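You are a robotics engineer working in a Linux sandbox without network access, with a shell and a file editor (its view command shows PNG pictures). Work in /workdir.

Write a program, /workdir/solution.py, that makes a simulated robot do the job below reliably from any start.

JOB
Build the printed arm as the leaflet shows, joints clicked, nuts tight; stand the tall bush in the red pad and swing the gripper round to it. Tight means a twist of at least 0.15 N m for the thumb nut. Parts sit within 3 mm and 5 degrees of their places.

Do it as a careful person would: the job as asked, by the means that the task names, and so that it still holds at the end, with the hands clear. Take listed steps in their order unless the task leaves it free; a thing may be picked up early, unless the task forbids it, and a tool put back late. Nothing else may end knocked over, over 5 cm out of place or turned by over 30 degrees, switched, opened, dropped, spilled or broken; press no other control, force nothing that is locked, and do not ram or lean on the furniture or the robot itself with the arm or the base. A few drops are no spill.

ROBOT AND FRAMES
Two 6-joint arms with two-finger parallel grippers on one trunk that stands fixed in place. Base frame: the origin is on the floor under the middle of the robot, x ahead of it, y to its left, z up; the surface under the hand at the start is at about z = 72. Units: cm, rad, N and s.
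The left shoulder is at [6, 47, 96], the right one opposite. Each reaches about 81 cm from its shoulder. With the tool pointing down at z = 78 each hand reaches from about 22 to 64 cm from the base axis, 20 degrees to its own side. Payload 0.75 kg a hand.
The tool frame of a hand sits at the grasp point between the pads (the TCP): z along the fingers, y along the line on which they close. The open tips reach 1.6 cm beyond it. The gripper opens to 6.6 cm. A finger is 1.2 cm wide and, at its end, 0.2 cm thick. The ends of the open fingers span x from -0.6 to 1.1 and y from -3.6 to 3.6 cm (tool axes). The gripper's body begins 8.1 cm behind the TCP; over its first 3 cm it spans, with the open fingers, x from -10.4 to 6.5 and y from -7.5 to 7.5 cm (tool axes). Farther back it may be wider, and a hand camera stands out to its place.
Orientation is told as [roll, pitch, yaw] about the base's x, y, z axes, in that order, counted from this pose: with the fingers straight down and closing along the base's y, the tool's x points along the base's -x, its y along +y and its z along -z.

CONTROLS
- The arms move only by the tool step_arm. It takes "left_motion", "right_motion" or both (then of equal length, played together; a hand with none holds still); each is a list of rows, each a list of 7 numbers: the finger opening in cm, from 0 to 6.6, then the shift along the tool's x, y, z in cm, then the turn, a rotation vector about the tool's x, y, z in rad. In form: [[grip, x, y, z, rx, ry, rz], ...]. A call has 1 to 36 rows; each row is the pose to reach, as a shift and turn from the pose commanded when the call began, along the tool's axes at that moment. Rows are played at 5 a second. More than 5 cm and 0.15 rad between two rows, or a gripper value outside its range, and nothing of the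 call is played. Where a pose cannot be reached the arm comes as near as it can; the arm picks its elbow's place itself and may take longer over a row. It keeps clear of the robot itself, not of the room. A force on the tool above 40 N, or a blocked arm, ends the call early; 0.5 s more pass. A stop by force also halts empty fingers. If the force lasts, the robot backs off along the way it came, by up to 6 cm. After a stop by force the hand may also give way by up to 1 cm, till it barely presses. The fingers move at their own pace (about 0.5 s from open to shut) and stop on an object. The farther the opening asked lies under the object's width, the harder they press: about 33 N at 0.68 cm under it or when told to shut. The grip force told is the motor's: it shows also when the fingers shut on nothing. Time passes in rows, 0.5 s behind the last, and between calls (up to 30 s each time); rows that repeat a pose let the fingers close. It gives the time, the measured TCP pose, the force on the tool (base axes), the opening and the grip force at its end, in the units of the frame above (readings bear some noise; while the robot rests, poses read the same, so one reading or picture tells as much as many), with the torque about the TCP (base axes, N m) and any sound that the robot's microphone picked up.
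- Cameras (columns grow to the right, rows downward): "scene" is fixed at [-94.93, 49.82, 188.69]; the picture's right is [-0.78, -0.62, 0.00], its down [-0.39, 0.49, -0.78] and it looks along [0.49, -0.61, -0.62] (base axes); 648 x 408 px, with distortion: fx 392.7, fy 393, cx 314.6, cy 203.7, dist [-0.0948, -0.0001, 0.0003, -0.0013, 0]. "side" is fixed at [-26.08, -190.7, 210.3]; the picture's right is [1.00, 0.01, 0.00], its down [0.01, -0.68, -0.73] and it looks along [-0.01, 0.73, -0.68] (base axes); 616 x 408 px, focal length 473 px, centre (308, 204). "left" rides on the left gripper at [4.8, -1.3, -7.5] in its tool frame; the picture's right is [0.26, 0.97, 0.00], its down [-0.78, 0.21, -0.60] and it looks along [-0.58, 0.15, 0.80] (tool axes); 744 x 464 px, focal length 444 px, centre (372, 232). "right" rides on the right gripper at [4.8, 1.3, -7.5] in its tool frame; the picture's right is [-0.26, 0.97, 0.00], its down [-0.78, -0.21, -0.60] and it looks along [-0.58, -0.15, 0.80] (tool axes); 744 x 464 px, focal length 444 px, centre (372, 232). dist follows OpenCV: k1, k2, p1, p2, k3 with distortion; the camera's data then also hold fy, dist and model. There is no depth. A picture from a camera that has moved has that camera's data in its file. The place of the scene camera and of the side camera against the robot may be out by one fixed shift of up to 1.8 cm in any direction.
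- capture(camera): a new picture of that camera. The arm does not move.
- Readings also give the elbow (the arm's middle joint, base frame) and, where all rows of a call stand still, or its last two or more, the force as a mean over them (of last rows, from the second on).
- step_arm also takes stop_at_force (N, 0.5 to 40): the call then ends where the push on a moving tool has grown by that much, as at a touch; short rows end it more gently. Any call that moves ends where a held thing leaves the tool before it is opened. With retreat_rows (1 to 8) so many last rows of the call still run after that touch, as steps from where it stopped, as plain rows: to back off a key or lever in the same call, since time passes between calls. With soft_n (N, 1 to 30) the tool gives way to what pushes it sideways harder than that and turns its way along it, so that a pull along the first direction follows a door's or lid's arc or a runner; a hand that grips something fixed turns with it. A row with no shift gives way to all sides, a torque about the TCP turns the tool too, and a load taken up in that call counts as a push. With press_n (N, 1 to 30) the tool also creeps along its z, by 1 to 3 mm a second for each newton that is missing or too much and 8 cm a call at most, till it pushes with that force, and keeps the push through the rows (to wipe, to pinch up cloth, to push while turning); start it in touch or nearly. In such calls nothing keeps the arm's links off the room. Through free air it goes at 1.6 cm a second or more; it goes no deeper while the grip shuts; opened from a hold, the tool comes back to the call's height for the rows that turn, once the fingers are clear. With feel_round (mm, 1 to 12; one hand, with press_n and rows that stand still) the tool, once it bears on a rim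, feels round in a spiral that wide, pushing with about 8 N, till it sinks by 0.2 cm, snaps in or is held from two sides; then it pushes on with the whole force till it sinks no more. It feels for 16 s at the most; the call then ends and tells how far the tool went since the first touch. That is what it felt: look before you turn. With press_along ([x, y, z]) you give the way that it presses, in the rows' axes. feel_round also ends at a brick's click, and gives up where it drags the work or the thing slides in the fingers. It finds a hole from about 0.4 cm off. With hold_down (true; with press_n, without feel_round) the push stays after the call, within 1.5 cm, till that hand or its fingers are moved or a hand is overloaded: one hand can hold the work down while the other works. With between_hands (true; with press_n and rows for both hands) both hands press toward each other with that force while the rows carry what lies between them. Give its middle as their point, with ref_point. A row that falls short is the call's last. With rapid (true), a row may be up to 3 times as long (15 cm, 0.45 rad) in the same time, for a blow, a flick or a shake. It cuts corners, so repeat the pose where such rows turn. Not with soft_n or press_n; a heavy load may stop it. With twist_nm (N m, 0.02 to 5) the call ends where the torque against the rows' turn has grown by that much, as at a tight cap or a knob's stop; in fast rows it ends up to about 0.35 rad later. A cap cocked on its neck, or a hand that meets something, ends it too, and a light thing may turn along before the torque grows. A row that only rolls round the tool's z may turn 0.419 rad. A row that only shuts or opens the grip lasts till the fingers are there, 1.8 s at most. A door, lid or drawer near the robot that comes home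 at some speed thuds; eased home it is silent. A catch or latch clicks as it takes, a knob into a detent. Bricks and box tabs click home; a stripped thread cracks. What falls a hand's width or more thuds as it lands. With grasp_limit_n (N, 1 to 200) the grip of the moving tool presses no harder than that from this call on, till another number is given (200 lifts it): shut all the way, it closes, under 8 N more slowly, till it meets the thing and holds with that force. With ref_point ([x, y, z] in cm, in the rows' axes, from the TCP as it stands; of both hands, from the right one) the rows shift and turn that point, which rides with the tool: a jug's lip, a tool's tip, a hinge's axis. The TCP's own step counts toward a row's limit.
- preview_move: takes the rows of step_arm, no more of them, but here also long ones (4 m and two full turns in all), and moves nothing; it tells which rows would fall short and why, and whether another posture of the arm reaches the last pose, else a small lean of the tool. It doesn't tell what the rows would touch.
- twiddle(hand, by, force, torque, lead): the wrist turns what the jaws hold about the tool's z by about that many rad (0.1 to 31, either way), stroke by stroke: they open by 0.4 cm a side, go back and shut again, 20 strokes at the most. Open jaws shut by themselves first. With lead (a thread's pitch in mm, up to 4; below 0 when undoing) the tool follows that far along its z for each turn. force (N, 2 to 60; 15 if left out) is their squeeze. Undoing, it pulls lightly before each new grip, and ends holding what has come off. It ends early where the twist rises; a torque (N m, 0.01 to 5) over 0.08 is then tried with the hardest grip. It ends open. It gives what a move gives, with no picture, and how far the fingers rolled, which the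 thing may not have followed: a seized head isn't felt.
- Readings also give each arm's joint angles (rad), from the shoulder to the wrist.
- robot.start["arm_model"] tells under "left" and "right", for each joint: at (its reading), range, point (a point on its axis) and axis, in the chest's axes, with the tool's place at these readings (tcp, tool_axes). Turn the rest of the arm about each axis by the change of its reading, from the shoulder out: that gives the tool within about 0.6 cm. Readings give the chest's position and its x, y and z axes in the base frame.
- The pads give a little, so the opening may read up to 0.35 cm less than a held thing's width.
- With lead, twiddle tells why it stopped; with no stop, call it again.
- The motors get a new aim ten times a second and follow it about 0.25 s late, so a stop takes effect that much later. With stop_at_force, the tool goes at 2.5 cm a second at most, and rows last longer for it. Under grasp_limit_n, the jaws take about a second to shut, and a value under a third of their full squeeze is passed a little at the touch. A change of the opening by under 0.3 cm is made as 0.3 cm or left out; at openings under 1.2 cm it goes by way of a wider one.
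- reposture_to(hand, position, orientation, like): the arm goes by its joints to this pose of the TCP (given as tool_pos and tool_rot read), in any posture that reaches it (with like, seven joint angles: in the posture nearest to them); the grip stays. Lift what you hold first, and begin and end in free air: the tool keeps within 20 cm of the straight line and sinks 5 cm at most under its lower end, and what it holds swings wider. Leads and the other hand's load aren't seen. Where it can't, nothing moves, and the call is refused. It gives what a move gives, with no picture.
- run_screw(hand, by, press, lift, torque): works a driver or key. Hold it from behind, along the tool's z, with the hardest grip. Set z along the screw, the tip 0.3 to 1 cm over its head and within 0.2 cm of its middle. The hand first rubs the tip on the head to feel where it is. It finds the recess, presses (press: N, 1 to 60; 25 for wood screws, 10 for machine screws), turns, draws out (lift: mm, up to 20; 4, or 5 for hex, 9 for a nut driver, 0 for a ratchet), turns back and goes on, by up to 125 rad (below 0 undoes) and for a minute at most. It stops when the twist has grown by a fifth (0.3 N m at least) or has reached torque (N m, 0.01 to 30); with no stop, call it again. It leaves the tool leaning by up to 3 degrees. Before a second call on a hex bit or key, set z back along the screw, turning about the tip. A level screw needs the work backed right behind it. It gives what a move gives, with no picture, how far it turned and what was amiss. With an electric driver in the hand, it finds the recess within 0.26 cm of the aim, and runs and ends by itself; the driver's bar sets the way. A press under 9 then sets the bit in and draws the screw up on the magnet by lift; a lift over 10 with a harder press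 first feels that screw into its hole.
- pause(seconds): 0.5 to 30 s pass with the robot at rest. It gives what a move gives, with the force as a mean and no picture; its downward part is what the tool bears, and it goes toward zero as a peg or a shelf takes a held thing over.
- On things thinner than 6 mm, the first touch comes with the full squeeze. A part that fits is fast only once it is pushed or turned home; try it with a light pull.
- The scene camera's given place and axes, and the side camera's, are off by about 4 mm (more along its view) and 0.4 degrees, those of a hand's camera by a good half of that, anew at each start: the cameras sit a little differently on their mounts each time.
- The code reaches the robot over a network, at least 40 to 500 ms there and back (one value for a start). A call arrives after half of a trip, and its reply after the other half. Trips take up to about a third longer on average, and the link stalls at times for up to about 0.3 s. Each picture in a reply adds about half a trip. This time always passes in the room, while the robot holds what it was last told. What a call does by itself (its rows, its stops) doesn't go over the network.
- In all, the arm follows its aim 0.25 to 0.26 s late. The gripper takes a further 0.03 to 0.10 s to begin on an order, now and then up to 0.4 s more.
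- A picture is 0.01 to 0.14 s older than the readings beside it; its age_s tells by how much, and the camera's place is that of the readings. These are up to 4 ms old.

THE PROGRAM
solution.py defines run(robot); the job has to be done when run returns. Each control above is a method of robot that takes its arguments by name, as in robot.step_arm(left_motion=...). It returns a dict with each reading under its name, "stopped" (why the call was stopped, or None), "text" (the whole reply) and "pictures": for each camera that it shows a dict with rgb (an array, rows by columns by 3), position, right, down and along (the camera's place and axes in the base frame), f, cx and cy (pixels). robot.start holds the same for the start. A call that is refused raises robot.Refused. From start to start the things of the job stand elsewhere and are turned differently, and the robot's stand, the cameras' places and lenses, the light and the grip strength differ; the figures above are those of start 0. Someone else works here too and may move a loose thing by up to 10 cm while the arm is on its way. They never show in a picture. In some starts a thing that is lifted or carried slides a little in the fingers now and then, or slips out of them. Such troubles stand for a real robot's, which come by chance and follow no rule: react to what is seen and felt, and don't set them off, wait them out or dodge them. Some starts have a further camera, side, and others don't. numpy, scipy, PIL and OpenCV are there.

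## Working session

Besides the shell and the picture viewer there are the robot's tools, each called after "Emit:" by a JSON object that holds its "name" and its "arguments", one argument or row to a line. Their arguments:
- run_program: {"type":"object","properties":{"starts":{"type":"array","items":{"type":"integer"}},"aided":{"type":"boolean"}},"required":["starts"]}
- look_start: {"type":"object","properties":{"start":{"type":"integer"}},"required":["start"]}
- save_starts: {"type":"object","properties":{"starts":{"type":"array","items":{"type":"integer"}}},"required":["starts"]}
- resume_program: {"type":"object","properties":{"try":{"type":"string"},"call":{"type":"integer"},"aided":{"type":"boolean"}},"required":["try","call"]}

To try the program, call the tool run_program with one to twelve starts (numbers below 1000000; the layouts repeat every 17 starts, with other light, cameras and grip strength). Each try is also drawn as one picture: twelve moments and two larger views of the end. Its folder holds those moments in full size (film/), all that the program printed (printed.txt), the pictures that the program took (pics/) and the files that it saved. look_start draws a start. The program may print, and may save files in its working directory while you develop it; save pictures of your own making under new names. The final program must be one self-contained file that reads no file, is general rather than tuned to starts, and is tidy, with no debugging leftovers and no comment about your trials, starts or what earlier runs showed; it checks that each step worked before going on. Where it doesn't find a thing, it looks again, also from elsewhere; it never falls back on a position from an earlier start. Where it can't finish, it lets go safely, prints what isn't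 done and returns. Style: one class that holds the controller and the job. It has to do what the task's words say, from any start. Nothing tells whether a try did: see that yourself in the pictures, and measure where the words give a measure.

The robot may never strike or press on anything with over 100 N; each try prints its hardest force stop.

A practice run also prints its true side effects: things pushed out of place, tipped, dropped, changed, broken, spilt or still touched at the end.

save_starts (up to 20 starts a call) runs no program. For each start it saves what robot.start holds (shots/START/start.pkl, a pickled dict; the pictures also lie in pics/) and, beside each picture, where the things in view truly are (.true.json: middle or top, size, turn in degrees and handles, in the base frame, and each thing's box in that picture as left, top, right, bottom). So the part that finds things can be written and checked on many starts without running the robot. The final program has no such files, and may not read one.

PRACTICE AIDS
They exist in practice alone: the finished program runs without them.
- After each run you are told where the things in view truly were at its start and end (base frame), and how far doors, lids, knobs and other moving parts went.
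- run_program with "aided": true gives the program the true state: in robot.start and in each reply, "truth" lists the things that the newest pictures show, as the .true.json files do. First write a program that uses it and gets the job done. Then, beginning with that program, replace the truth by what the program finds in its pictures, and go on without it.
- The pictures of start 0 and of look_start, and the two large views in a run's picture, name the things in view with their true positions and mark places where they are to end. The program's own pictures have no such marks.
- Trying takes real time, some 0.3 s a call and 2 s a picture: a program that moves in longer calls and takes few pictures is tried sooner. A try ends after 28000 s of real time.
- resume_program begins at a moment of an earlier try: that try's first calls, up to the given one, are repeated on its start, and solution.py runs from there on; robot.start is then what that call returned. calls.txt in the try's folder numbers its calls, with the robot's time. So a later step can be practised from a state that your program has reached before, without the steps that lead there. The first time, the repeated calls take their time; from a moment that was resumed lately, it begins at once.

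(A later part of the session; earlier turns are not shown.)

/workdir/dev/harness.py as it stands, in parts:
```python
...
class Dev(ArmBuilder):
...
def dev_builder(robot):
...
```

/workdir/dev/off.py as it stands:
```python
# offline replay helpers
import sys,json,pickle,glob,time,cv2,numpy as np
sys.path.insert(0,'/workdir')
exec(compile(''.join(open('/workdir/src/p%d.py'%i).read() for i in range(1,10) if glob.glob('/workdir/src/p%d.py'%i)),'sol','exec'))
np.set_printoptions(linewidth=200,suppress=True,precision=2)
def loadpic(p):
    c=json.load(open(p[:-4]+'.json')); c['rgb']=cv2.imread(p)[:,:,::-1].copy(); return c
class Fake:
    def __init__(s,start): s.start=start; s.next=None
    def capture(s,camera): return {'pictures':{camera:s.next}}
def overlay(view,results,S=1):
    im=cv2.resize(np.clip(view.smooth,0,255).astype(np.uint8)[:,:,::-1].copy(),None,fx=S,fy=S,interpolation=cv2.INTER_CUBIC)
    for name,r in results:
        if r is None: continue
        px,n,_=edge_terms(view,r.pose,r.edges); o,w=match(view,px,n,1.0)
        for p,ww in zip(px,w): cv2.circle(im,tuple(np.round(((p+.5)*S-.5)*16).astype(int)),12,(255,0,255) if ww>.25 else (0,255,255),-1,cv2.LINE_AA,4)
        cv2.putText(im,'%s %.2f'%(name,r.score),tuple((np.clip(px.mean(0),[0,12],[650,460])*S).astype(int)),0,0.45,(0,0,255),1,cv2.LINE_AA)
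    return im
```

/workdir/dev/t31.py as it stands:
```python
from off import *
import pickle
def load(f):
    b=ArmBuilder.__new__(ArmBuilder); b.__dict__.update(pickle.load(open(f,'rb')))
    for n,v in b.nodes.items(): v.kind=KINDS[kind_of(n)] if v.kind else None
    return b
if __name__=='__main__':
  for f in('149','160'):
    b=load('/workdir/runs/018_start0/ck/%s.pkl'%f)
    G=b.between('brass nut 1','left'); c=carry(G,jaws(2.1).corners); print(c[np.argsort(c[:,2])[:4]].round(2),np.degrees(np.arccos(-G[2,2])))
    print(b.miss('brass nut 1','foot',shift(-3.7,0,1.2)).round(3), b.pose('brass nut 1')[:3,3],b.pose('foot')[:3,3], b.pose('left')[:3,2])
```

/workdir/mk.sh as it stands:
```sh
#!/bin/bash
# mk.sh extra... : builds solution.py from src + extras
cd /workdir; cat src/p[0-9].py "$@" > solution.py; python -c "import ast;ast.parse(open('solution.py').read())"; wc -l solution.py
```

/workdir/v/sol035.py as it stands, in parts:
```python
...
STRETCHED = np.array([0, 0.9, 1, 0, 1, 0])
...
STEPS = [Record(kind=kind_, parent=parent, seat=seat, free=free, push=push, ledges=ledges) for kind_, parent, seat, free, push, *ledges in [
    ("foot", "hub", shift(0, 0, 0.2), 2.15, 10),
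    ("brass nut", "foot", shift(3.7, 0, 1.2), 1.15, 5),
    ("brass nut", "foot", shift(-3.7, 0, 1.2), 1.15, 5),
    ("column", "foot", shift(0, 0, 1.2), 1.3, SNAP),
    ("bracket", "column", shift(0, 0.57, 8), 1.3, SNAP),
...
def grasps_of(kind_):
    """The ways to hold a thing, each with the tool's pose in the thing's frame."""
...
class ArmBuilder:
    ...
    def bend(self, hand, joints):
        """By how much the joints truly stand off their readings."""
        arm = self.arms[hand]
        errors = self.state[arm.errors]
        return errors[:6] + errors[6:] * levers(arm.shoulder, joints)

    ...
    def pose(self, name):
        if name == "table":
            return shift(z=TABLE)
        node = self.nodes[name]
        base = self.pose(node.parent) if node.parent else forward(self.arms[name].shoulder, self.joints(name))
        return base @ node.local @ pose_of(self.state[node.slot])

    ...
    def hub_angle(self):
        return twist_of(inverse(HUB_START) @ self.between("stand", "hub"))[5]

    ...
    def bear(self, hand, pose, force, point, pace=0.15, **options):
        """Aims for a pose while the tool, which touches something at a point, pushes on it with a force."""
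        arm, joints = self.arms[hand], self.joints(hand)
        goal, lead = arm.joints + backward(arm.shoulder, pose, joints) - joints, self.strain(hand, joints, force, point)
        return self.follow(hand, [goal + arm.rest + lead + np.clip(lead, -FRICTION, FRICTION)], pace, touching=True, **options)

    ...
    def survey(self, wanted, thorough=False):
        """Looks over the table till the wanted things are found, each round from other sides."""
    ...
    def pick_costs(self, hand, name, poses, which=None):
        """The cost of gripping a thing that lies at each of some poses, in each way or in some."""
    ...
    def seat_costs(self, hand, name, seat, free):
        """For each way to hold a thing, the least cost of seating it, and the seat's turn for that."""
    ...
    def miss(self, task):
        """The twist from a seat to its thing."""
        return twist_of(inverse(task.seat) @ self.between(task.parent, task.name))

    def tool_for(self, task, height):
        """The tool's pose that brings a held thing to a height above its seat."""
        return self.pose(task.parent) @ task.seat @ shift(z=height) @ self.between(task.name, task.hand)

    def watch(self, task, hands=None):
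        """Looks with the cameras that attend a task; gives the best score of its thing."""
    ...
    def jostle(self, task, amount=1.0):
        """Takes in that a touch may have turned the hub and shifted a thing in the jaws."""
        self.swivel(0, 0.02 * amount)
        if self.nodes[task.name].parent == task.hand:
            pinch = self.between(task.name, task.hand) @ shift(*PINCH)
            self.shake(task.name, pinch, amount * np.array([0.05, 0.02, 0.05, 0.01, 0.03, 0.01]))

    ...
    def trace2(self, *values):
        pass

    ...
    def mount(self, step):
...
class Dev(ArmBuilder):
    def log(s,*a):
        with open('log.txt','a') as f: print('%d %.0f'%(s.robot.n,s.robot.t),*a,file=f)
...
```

```bash
cd /workdir; p(){ awk -v a=$2 -v b=$3 '$1>=a && $1<=b' runs/035_start$1/log.txt | sed 's/sd \[[^]]*\] //; s/  */ /g; s/ rest.*//' | cut -c1-${4:-110} | head -${5:-30}; }; p 11 1884 1901; for f in runs/03[0-5]_*/log.txt; do awk -v f=$f '/ plan /{nm=$4} /heard:.*snap/{s=1; next} s&&/bear/{print nm, $4, substr($0,index($0,"F [")); s=0}' $f; done | sed 's/  */ /g' | sort | awk '{k=$1" "$2; c[k]++; v[k]=v[k]" "$4$5","$6$7} END{for(k in c) print k,c[k],substr(v[k],1,120)}' | sort
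```

```text
1884 3295 bear 2 [ 1. 0.7 4.1 -0.3 -0.2 0.4] F [-9. -6. 2.]
1885 3296 bear 5 [ 1.1 0.5 3.2 -0.3 -0.1 0.3] F [-10. -4. -0.]
1886 3297 bear 5 [ 1.2 0.5 3. -0.3 -0.1 0.3] F [-13. -7. 1.]
1887 3299 bear 10 [ 1.5 0.7 1.8 -0.3 -0.2 0.5] F [-13. -5. -2.]
1888 3300 bear 10 [ 1.5 0.6 1.1 -0.2 -0.1 0.4] F [-17. -9. 0.]
1889 3301 bear 10 [ 1.5 0.6 0.8 -0.1 -0.1 0.4] F [-16. -8. -0.]
1892 3303 looked [ 0.1 0.1 1.2 -0.5 -0.4 0.8] hub 1.4 [54.4, -12.9, 76.8] y-74.0 t90
1893 3307 bear 10 [ 0.9 0.4 0.5 -0.6 -0.3 0.5] F [-16. -7. -0.]
1894 3308 bear 10 [ 1.1 0.5 0.3 -0.5 -0.3 0.6] F [-18. -10. 0.]
1895 3310 bear 15 [ 1.2 0.3 -0.4 -0.6 -0.1 0.4] F [-20. -8. -5.]
1896 3310 bear 15 [ 1.3 0.4 -0.7 -0.5 -0.2 0.4] F [-20. -10. -5.]
1897 3312 bear 20 [ 1.7 0.5 -1.5 -0.5 -0.2 0.2] F [-24. -9. -6.]
1898 3313 bear 20 [ 1.6 0.4 -1.7 -0.5 -0.2 0.2] F [-28. -12. -5.]
1899 3315 ! step_arm heard: pop ['heard', 'stops so far']
1899 3315 bear 25 [ 5.5 5.1 -6.9 0.4 -0.7 0.3] F [-21. -6. -5.]
1900 3316 ! step_arm heard: pop ['heard', 'stops so far']
1900 3316 bear 25 [ 11.9 13.1 -16.8 1.6 -1.3 0.5] F [-26. -11. -3.]
1901 3318 ! step_arm heard: snap | stopped in row 4 (right hand): the force on the tool passed its limit at 40
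1901 3318 bear 25 [ 8.6 8.7 -20. 0.4 -1.1 0.5] F [-4. -1. -0.]
body 10 1  [-24.-12.,5.]
body 20 1  [-22.-8.,-4.]
bracket 10 2  [5.,-5.14.] [5.,-7.15.]
bracket 15 3  [18.,-19.23.] [8.,-8.19.] [10.-7.,21.]
bracket 2 1  [17.,-13.5.]
bracket 20 4  [3.,-5.16.] [8.,-7.23.] [-3.0.,20.] [10.12.,27.]
bracket 25 1  [8.,-9.24.]
cap 10 2  [-18.-11.,-0.] [-21.-18.,-2.]
cap 5 1  [-18.-14.,-2.]
column 10 2  [2.,-2.16.] [3.,-3.12.]
column 15 6  [1.,4.15.] [13.,-11.20.] [-0.0.,13.] [-1.-1.,18.] [-2.0.,18.] [-5.3.,18.]
column 20 1  [4.,-5.20.]
finger 10 1  [-21.-12.,4.]
finger 20 1  [-27.-13.,-4.]
finger 25 1  [-4.-1.,-0.]
forearm 10 2  [-15.-1.,-5.] [-17.-7.,-1.]
forearm 20 1  [-26.-15.,1.]
upper 15 2  [-29.-21.,1.] [-4.-5.,2.]
upper 20 2  [-5.-3.,2.] [2.5.,0.]
```

```bash
cd /workdir; for f in runs/02[78]_*/log.txt runs/03[0-5]_*/log.txt; do awk -v f=$f 'BEGIN{o=""} / plan /{nm=$4} /heard:.*snap/{s=1; next} s&&/bear/{t=substr($0,index($0,"F [")+2); gsub(/[][. ]+/,",",t); o=o" "substr(nm,1,4)":"$4 t; s=0} END{if(o!="") print substr(f,6,11), o}' $f; done | cut -c1-200 | head -30; grep -h -B7 -A1 "snap" runs/034_start12/log.txt | grep -E "bear|snap" | sed 's/  */ /g' | cut -c1-80 | tail -14
```

```text
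1491 2344 bear 10 [ 1.6 -0.2 -0.9 -0.4 0.1 -0.4] F [-18. -9. 0.]
1492 2345 bear 15 [ 1.9 -0.1 -1.9 -0.3 0.2 -0.3] F [-23. -9. -3.]
1493 2346 bear 15 [ 1.6 -0.2 -2.2 -0.4 0.3 -0.3] F [-25. -15. -2.]
1494 2347 ! step_arm heard: snap ['heard', 'stops so far']
1494 2347 bear 20 [ 2.6 0.3 -3. -0.3 0.2 -0. ] F [-27. -13. -4.]
1529 2397 bear 2 [ 1. 0.5 1.9 0. 0.5 -0.2] F [-10. -8. 1.]
1530 2398 bear 2 [ 0.7 0.4 0.4 -0.1 0.5 -0.1] F [-11. -9. 2.]
1531 2399 bear 2 [ 0.3 -0.1 -0.2 -0.1 0.5 -0.3] F [-13. -10. 3.]
1532 2400 bear 2 [ 0.6 -0.2 -0.2 -0.2 0.4 -0.2] F [-13. -10. 4.]
1533 2401 bear 5 [ 0.8 -0.1 -1. -0.2 0.2 -0.7] F [-13. -9. 4.]
1534 2402 bear 5 [ 0.8 -0.2 -1.2 -0.2 0.2 -0.7] F [-16. -13. 6.]
1535 2403 bear 10 [ 1.1 -0.4 -1.9 -0.5 0.2 -0.4] F [-21. -12. 4.]
1536 2404 ! step_arm heard: snap ['heard', 'stops so far']
1536 2404 bear 10 [ 1.1 -0.3 -2. -0.5 0.1 -0.5] F [-21. -12. 4.]awk: cmd. line:1: error: invalid collating element: /[][. ]+/
awk: cmd. line:1: error: invalid collating element: /[][. ]+/
awk: cmd. line:1: error: invalid collating element: /[][. ]+/
awk: cmd. line:1: error: invalid collating element: /[][. ]+/
awk: cmd. line:1: error: invalid collating element: /[][. ]+/
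awk: cmd. line:1: error: invalid collating element: /[][. ]+/
awk: cmd. line:1: error: invalid collating element: /[][. ]+/
awk: cmd. line:1: error: invalid collating element: /[][. ]+/
awk: cmd. line:1: error: invalid collating element: /[][. ]+/
awk: cmd. line:1: error: invalid collating element: /[][. ]+/
awk: cmd. line:1: error: invalid collating element: /[][. ]+/
awk: cmd. line:1: error: invalid collating element: /[][. ]+/
awk: cmd. line:1: error: invalid collating element: /[][. ]+/
awk: cmd. line:1: error: invalid collating element: /[][. ]+/
awk: cmd. line:1: error: invalid collating element: /[][. ]+/
awk: cmd. line:1: error: invalid collating element: /[][. ]+/
awk: cmd. line:1: error: invalid collating element: /[][. ]+/
awk: cmd. line:1: error: invalid collating element: /[][. ]+/
awk: cmd. line:1: error: invalid collating element: /[][. ]+/
awk: cmd. line:1: error: invalid collating element: /[][. ]+/
awk: cmd. line:1: error: invalid collating element: /[][. ]+/
awk: cmd. line:1: error: invalid collating element: /[][. ]+/
```

```bash
cd /workdir; cat > dev/snaps.py <<'E'
import sys,re,glob
for f in sorted(sum((glob.glob('/workdir/runs/%s*/log.txt'%a) for a in sys.argv[1:]),[])):
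    o=[]; s=0; nm=''; mx=0; n=0
    for l in open(f):
        w=l.split()
        if ' plan ' in l: nm=w[3][:4]; n=0
        if ' above ' in l: n+=1
        if 'heard:' in l and 'pop' in l: o.append('POP')
        if 'heard:' in l and 'snap' in l: s=1
        elif s and (' bear ' in l or ' pinch' in l): o.append('%s:%s%s'%(nm,w[3] if w[2]=='bear' else 'pinch','(%d)'%n if n>1 else '')); s=0
    if o: print(f.split('/')[3],' '.join(o))
E
python dev/snaps.py 028 034 035
```

```text
034_start12 uppe:20 fore:10 cap:5 body:10 fing:20 fing:10
035_start0 colu:20 brac:10
035_start1 colu:10 brac:15 POP POP
035_start10 colu:15 brac:25
035_start11 colu:10 brac:20 uppe:20(3) fore:10 cap:10 body:20 POP POP fing:25
035_start2 colu:15 brac:20
035_start4 brac:2 brac:20 POP
035_start5 colu:15 brac:20 uppe:15(4)
035_start6 colu:15 brac:10
035_start8 colu:15 brac:15
035_start9 colu:15 brac:15(2)
```

```bash
cd /workdir/dev; grep -h "plan motor" ../runs/035_start*/log.txt | cut -c1-150; cat > t46.py <<'E'
from t31 import *
for run,ck in (('035_start0',661),('035_start9',693)):
    b=load('/workdir/runs/%s/ck/%d.pkl'%(run,ck)); s=STEPS[5]; G=grasps_of('motor')
    print(run,'hub',np.degrees(b.hub_angle()).round(1),b.pose('motor')[:3,3].round(1),[b.bend(h,STRETCHED).round(2) for h in b.arms])
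    for h in b.arms:
        sc,_=b.seat_costs(h,'motor',b.pose('bracket')@s.seat,s.free); pc=b.pick_costs(h,'motor',[b.pose('motor')])[0]
        print(h,'seat',[(i,round(sc[i],1),int(np.degrees(G[i].tilt)),int(G[i].roll)) for i in np.argsort(sc)[:5] if sc[i]<np.inf],np.isfinite(sc).sum(),'pick',np.isfinite(pc).sum(),pc.min().round(1))
E
python t46.py 2>&1 | tail -12
```

```text
599 966   plan motor to bracket 11.7 right w3.4 t28 r0  left w3.4 t10 r0 [40. -2. 96.]  
579 1017   plan motor to bracket 12.2 right w3.4 t42 r0  left w3.4 t10 r0 [39. -3. 97.]  
645 1184   plan motor to bracket 12.8 right w3.4 t35 r0  left w3.4 t0 r0 [39. -1. 96.]  
631 954   plan motor to bracket 11.5 right w3.4 t42 r0  left w3.4 t0 r0 [38. -2. 96.]  
600 975   plan motor to bracket 11.8 right w3.4 t35 r0  left w3.4 t10 r0 [38. -1. 96.]  
611 935   plan motor to bracket 20.3 left w3.4 t35 r3  right w3.7 t42 r3 [31.  2. 84.] left w3.4 t10 r0 [29.  1. 83.]  
583 968   plan motor to bracket 11.7 right w3.4 t42 r0  left w3.4 t0 r0 [38. -2. 96.]  
035_start0 hub -0.1 [42.6  8.8 73.9] [array([ 0.  , -0.  , -0.01, -0.  , -0.02, -0.07]), array([ 0.01,  0.01, -0.01, -0.01, -0.03, -0.01])]
left seat [(np.int64(448), np.float64(1.5), 0, 0), (np.int64(410), np.float64(1.7), 0, 0), (np.int64(428), np.float64(1.8), 10, 0), (np.int64(467), np.float64(2.3), 10, 3), (np.int64(450), np.float64(2.4), 10, 0)] 8 pick 23 3.0
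right seat [] 0 pick 0 inf
035_start9 hub -17.0 [40.  13.1 73.9] [array([ 0.  , -0.  ,  0.01,  0.  , -0.01, -0.06]), array([-0.  , -0.  ,  0.  ,  0.01, -0.02,  0.  ])]
left seat [] 0 pick 75 2.4
right seat [] 0 pick 0 inf
```

```bash
cd /workdir; grep -l "left the tool\|slipped out" runs/*/log.txt 2>/dev/null | tr '\n' ' '; echo; for f in $(grep -l "slipped out" runs/*/log.txt); do echo $f; grep -B3 -m1 "left the tool\|slipped out" $f | cut -c1-110; done | head -40; grep -h "picked" runs/035*/log.txt | grep inhand | awk '{gsub(/[\[\]]/," "); print}' | python -c "
import sys,numpy as np
A=np.array([[float(x) for x in l.split()[-6:]] for l in sys.stdin]); print(len(A),np.abs(A).max(0),np.sqrt((A**2).mean(0)).round(2))"
```

```text
runs/022_start0/log.txt runs/023_start0/log.txt runs/025_start4/log.txt runs/025_start8/log.txt runs/027_start1/log.txt runs/028_start12/log.txt runs/029_start12/log.txt runs/035_start1/log.txt runs/035_start4/log.txt runs/035_start7/log.txt 
runs/029_start12/log.txt
1236 1978      adv 0.2 [-0.94 -0.12 -0.22] rest [ -3. -15.   8.   3.  -6.  -0.]
1239 1981   picked  open 3.89 inhand [ 0.1 -0.1  0.1 -0.4  0.3 -0.8]
1239 1981 CHECKPOINT picked upper arm
1241 1987    ! step_arm stopped in row 8 (right hand): the held thing left the tool; the commanded pose is now
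97 [1.7 2.6 2.8 1.5 1.5 1.1] [0.57 0.67 0.83 0.43 0.43 0.25]
```

```bash
cd /workdir; cat > dev/e18.py <<'E'
def _press(self, task, most, force=2):
    way = -(self.pose(task.parent) @ task.seat)[:3, 2]; force=3
    for _ in range(40):
        height = self.miss(task)[2]
        reply = self.bear(task.hand, self.tool_for(task, height - 0.1), force * way, self.pose(task.name)[:3, 3])
        self.trace2(task, "bear %d" % force, reply)
        if height - self.miss(task)[2] < 0.04: force += 1.5
        if force > 26 or self.snaps or reply["stopped"]: break
    self.bear(task.hand, self.pose(task.hand), 0 * Z, self.pose(task.name)[:3, 3], 0.3); self.jostle(task); self.watch(task); self.trace2(task, "looked")
Dev.press=_press
Dev.swivel=lambda s,a,b: None
def run(robot):
    b=dev_builder(robot)
    try:
        b.survey(['stand','body','finger 1','finger 2','upper arm','forearm','cap','bush','leaflet'],True)
        for i in (13,14):
            try: b.mount(STEPS[i])
            except Exception: b.log(traceback.format_exc()[-300:])
    except Exception: b.log(traceback.format_exc()[-900:])
E
./mk.sh dev/harness.py dev/e18.py
```

```text
2060 solution.py
```

Emit:
{"name": "run_program", "arguments": {
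  "starts": [11,12,8]
}}

```text
start 11: the program ran to its end; ended at 467 s after 331 calls; force stops 0; side effects: none; picture: runs/037_start11/film.png
truly, at the start (base frame, cm): arm foot middle [51.1, 24.7, 73.2], turned -90.0 degrees; gear motor middle [39.7, 10.9, 73.9], turned -79.0 degrees; motor clamp middle [41.2, -1.1, 72.5], turned -89.0 degrees; tall bush middle [46.3, -15.9, 73.8], turned -118.0 degrees; arm column middle [58.5, 20.4, 76.6], turned -107.0 degrees; shoulder bracket middle [74.5, 20.5, 75.6], turned -86.0 degrees; upper arm middle [61.5, -27.9, 73.6], turned -79.0 degrees; forearm middle [53.8, -25.6, 73.2], turned -12.0 degrees; elbow cap middle [37.7, -17.0, 72.7], turned -106.0 degrees; gripper body middle [37.2, -9.8, 73.2], turned -68.0 degrees; gripper finger middle [37.4, -27.8, 72.6], turned -98.0 degrees; gripper finger middle [43.0, -34.3, 72.6], turned -114.0 degrees; thumb nut middle [44.1, 29.3, 72.7], turned -159.0 degrees; thumb nut middle [52.2, 9.9, 72.7], turned 159.0 degrees; thumb nut middle [38.8, 30.2, 72.7], turned 179.0 degrees; thumb nut middle [42.9, 23.6, 72.7], turned -180.0 degrees
truly, at the end (base frame, cm): arm foot middle [51.1, 24.7, 73.2], turned -90.0 degrees; gear motor middle [39.7, 10.9, 73.9], turned -79.0 degrees; motor clamp middle [41.2, -1.1, 72.5], turned -89.0 degrees; tall bush middle [46.3, -15.9, 73.8], turned -118.0 degrees; arm column middle [58.5, 20.4, 76.6], turned -107.0 degrees; shoulder bracket middle [74.5, 20.5, 75.6], turned -86.0 degrees; upper arm middle [61.5, -27.9, 73.6], turned -79.0 degrees; forearm middle [53.8, -25.6, 73.2], turned -12.0 degrees; elbow cap middle [37.7, -17.0, 72.7], turned -106.0 degrees; gripper body middle [36.9, -9.8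, 73.2], turned -66.0 degrees; gripper finger middle [32.5, -9.3, 73.8], turned -68.0 degrees; gripper finger middle [34.2, -13.3, 73.8], turned -65.0 degrees; thumb nut middle [44.1, 29.3, 72.7], turned -159.0 degrees; thumb nut middle [52.2, 9.9, 72.7], turned 159.0 degrees; thumb nut middle [38.8, 30.2, 72.7], turned 179.0 degrees; thumb nut middle [42.9, 23.6, 72.7], turned -180.0 degrees

start 12: the program ran to its end; ended at 152 s after 119 calls; force stops 0; side effects: none; picture: runs/037_start12/film.png
truly, at the start (base frame, cm): arm foot middle [45.9, 12.0, 73.2], turned -96.0 degrees; gear motor middle [43.7, 1.2, 73.9], turned -72.0 degrees; motor clamp middle [30.0, -4.6, 72.5], turned -85.0 degrees; tall bush middle [28.1, -15.2, 73.8], turned -85.0 degrees; arm column middle [66.2, 12.1, 76.6], turned -91.0 degrees; shoulder bracket middle [59.0, 25.7, 75.6], turned -88.0 degrees; upper arm middle [55.2, -26.8, 73.6], turned -89.0 degrees; forearm middle [49.1, -24.5, 73.2], turned -8.0 degrees; elbow cap middle [41.6, -10.1, 72.7], turned -117.0 degrees; gripper body middle [39.4, -18.0, 73.2], turned -93.0 degrees; gripper finger middle [40.1, -27.8, 72.6], turned -78.0 degrees; gripper finger middle [33.5, -34.1, 72.6], turned -65.0 degrees; thumb nut middle [33.2, 13.5, 72.7], turned -148.0 degrees; thumb nut middle [29.7, 6.8, 72.7], turned -179.0 degrees; thumb nut middle [40.5, 20.3, 72.7], turned -161.0 degrees; thumb nut middle [38.2, 8.4, 72.7], turned -165.0 degrees
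truly, at the end (base frame, cm): arm foot middle [45.9, 12.0, 73.2], turned -96.0 degrees; gear motor middle [43.7, 1.2, 73.9], turned -72.0 degrees; motor clamp middle [30.0, -4.6, 72.5], turned -85.0 degrees; tall bush middle [28.1, -15.2, 73.8], turned -85.0 degrees; arm column middle [66.2, 12.1, 76.6], turned -91.0 degrees; shoulder bracket middle [59.0, 25.7, 75.6], turned -88.0 degrees; upper arm middle [55.2, -26.8, 73.6], turned -89.0 degrees; forearm middle [49.1, -24.5, 73.2], turned -8.0 degrees; elbow cap middle [41.6, -10.1, 72.7], turned -117.0 degrees; gripper body middle [39.4, -17.8, 73.2], turned -93.0 degrees; gripper finger middle [35.4, -19.7, 73.8], turned -92.0 degrees; gripper finger middle [35.6, -15.5, 73.8], turned -92.0 degrees; thumb nut middle [33.2, 13.5, 72.7], turned -148.0 degrees; thumb nut middle [29.7, 6.8, 72.7], turned -179.0 degrees; thumb nut middle [40.5, 20.3, 72.7], turned -161.0 degrees; thumb nut middle [38.2, 8.4, 72.7], turned -165.0 degrees

start 8: the program ran to its end; ended at 180 s after 127 calls; force stops 0; side effects: none; picture: runs/037_start8/film.png
truly, at the start (base frame, cm): arm foot middle [57.6, 22.1, 73.2], turned -85.0 degrees; gear motor middle [43.8, 4.4, 73.9], turned -82.0 degrees; motor clamp middle [32.7, 3.5, 72.5], turned -104.0 degrees; tall bush middle [41.0, -16.9, 73.8], turned -67.0 degrees; arm column middle [44.7, 12.4, 76.6], turned -64.0 degrees; shoulder bracket middle [67.2, 21.6, 75.6], turned -124.0 degrees; upper arm middle [55.9, -16.6, 73.6], turned -84.0 degrees; forearm middle [48.8, -25.5, 73.2], turned -12.0 degrees; elbow cap middle [29.9, -19.5, 72.7], turned -67.0 degrees; gripper body middle [34.2, -8.9, 73.2], turned -80.0 degrees; gripper finger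 middle [36.1, -28.2, 72.6], turned -89.0 degrees; gripper finger middle [35.7, -34.6, 72.6], turned -75.0 degrees; thumb nut middle [39.1, 26.5, 72.7], turned 145.0 degrees; thumb nut middle [39.1, 17.8, 72.7], turned 149.0 degrees; thumb nut middle [43.5, 20.4, 72.7], turned -177.0 degrees; thumb nut middle [33.0, 19.1, 72.7], turned 171.0 degrees
truly, at the end (base frame, cm): arm foot middle [57.6, 22.1, 73.2], turned -85.0 degrees; gear motor middle [43.8, 4.4, 73.9], turned -82.0 degrees; motor clamp middle [32.7, 3.5, 72.5], turned -104.0 degrees; tall bush middle [41.1, -16.9, 73.8], turned -68.0 degrees; arm column middle [44.7, 12.4, 76.6], turned -64.0 degrees; shoulder bracket middle [67.2, 21.6, 75.6], turned -124.0 degrees; upper arm middle [55.9, -16.6, 73.6], turned -84.0 degrees; forearm middle [48.8, -25.5, 73.2], turned -12.0 degrees; elbow cap middle [29.9, -19.5, 72.7], turned -67.0 degrees; gripper body middle [34.1, -8.7, 73.2], turned -79.0 degrees; gripper finger middle [29.8, -7.4, 73.8], turned -80.0 degrees; gripper finger middle [30.7, -11.7, 73.8], turned -76.0 degrees; waist hub middle [52.5, 0.5, 83.7], turned to -0.0 degrees (shut 0.0, open -75.0); arm leaflet middle [76.1, -18.4, 85.3], turned -102.0 degrees
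truly, parts that move: waist hub turns from 0 (shut) to -75 (open) degrees: -0 at the start, -0 to -0 on the way, -0 at the end
```

```bash
cd /workdir; python dev/snaps.py 037; for s in 11 12 8; do grep -h -B3 -A1 "snap" runs/037_start$s/log.txt | grep -E "bear" | sed 's/  */ /g' | cut -c1-80 | tail -8; grep Error runs/037_start$s/log.txt | head -3; done
```

```text
037_start11 fing:6 fing:7(3)
037_start12 fing:9 fing:13
037_start8 fing:9 fing:10
56 107 bear 3 [ 1.1 -2.7 1.7 -0.4 -0.2 -0.3] F [0. 0. 4.]
57 108 bear 3 [ 1.1 -2.8 1.6 -0.4 -0.2 -0.3] F [-2. -2. 6.]
58 110 bear 4 [ 0.9 -2.3 1.3 -0.3 -0.4 -0.4] F [-2. -3. 8.]
59 111 bear 6 [ 0.9 -2.1 0. 0.1 -0.3 -0.4] F [ 5. 5. 11.]
323 457 bear 4 [ 0. -2.7 1. 0. 0.1 0.2] F [-6. -9. 9.]
324 458 bear 4 [ 0.1 -2.6 0.9 -0.1 -0.1 0.1] F [ -9. -10. 10.]
325 459 bear 6 [ 0.1 -2.5 0.7 -0. -0.1 0.2] F [-1. -2. 14.]
326 461 bear 7 [-0.1 -2.5 -0.2 -0.1 -0. 0.3] F [-7. -8. 16.]
61 90 bear 6 [ 0.5 -0.6 0.7 -0.2 0. -0.2] F [-2. -2. 8.]
62 90 bear 6 [ 0.3 -0.4 0.6 -0.1 0. -0.2] F [-3. -2. 10.]
63 92 bear 7 [ 0.2 -0.1 0.4 -0.2 0.1 0.2] F [ 1. -0. 9.]
64 93 bear 9 [ 0.2 -0.1 -0.5 -0.3 0.1 0.2] F [-5. -3. 13.]
109 144 bear 9 [ 0.4 -0.8 0.9 -0.2 0.4 0.3] F [-4. -4. 13.]
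110 145 bear 10 [ 0.3 -0.7 0.7 -0.2 0.4 0.3] F [-6. -4. 14.]
111 146 bear 12 [ 0.1 -0.6 0.7 -0.2 0.4 0.3] F [ 0. -0. 14.]
112 147 bear 13 [-0.1 -0.8 -0.1 -0.3 0.3 0.3] F [-5. -5. 16.]
75 116 bear 4 [ 1.1 -3.2 0.9 -0.1 0. -0.1] F [-6. -8. 9.]
76 118 bear 6 [ 0.1 -1.7 0.6 0.2 0.3 -0.2] F [-5. -9. 9.]
77 119 bear 7 [-0.2 -1.1 0.4 0.2 0.3 -0.2] F [ 0. 2. 12.]
78 120 bear 9 [-0.2 -0.8 -0.3 0.2 0.3 -0.2] F [-2. -4. 12.]
119 171 bear 6 [ 1. -3.5 0.7 -0.4 0.3 -0.3] F [-3. -6. 9.]
120 172 bear 7 [ 0.9 -3.3 0.6 -0.4 0.3 -0.1] F [-1. -4. 13.]
121 173 bear 9 [ 0.8 -3.2 0.5 -0.4 0.4 -0.1] F [ 0. 0. 15.]
122 175 bear 10 [ 0.9 -3.1 -0.6 -0.4 0.5 -0.1] F [-3. -3. 12.]
```

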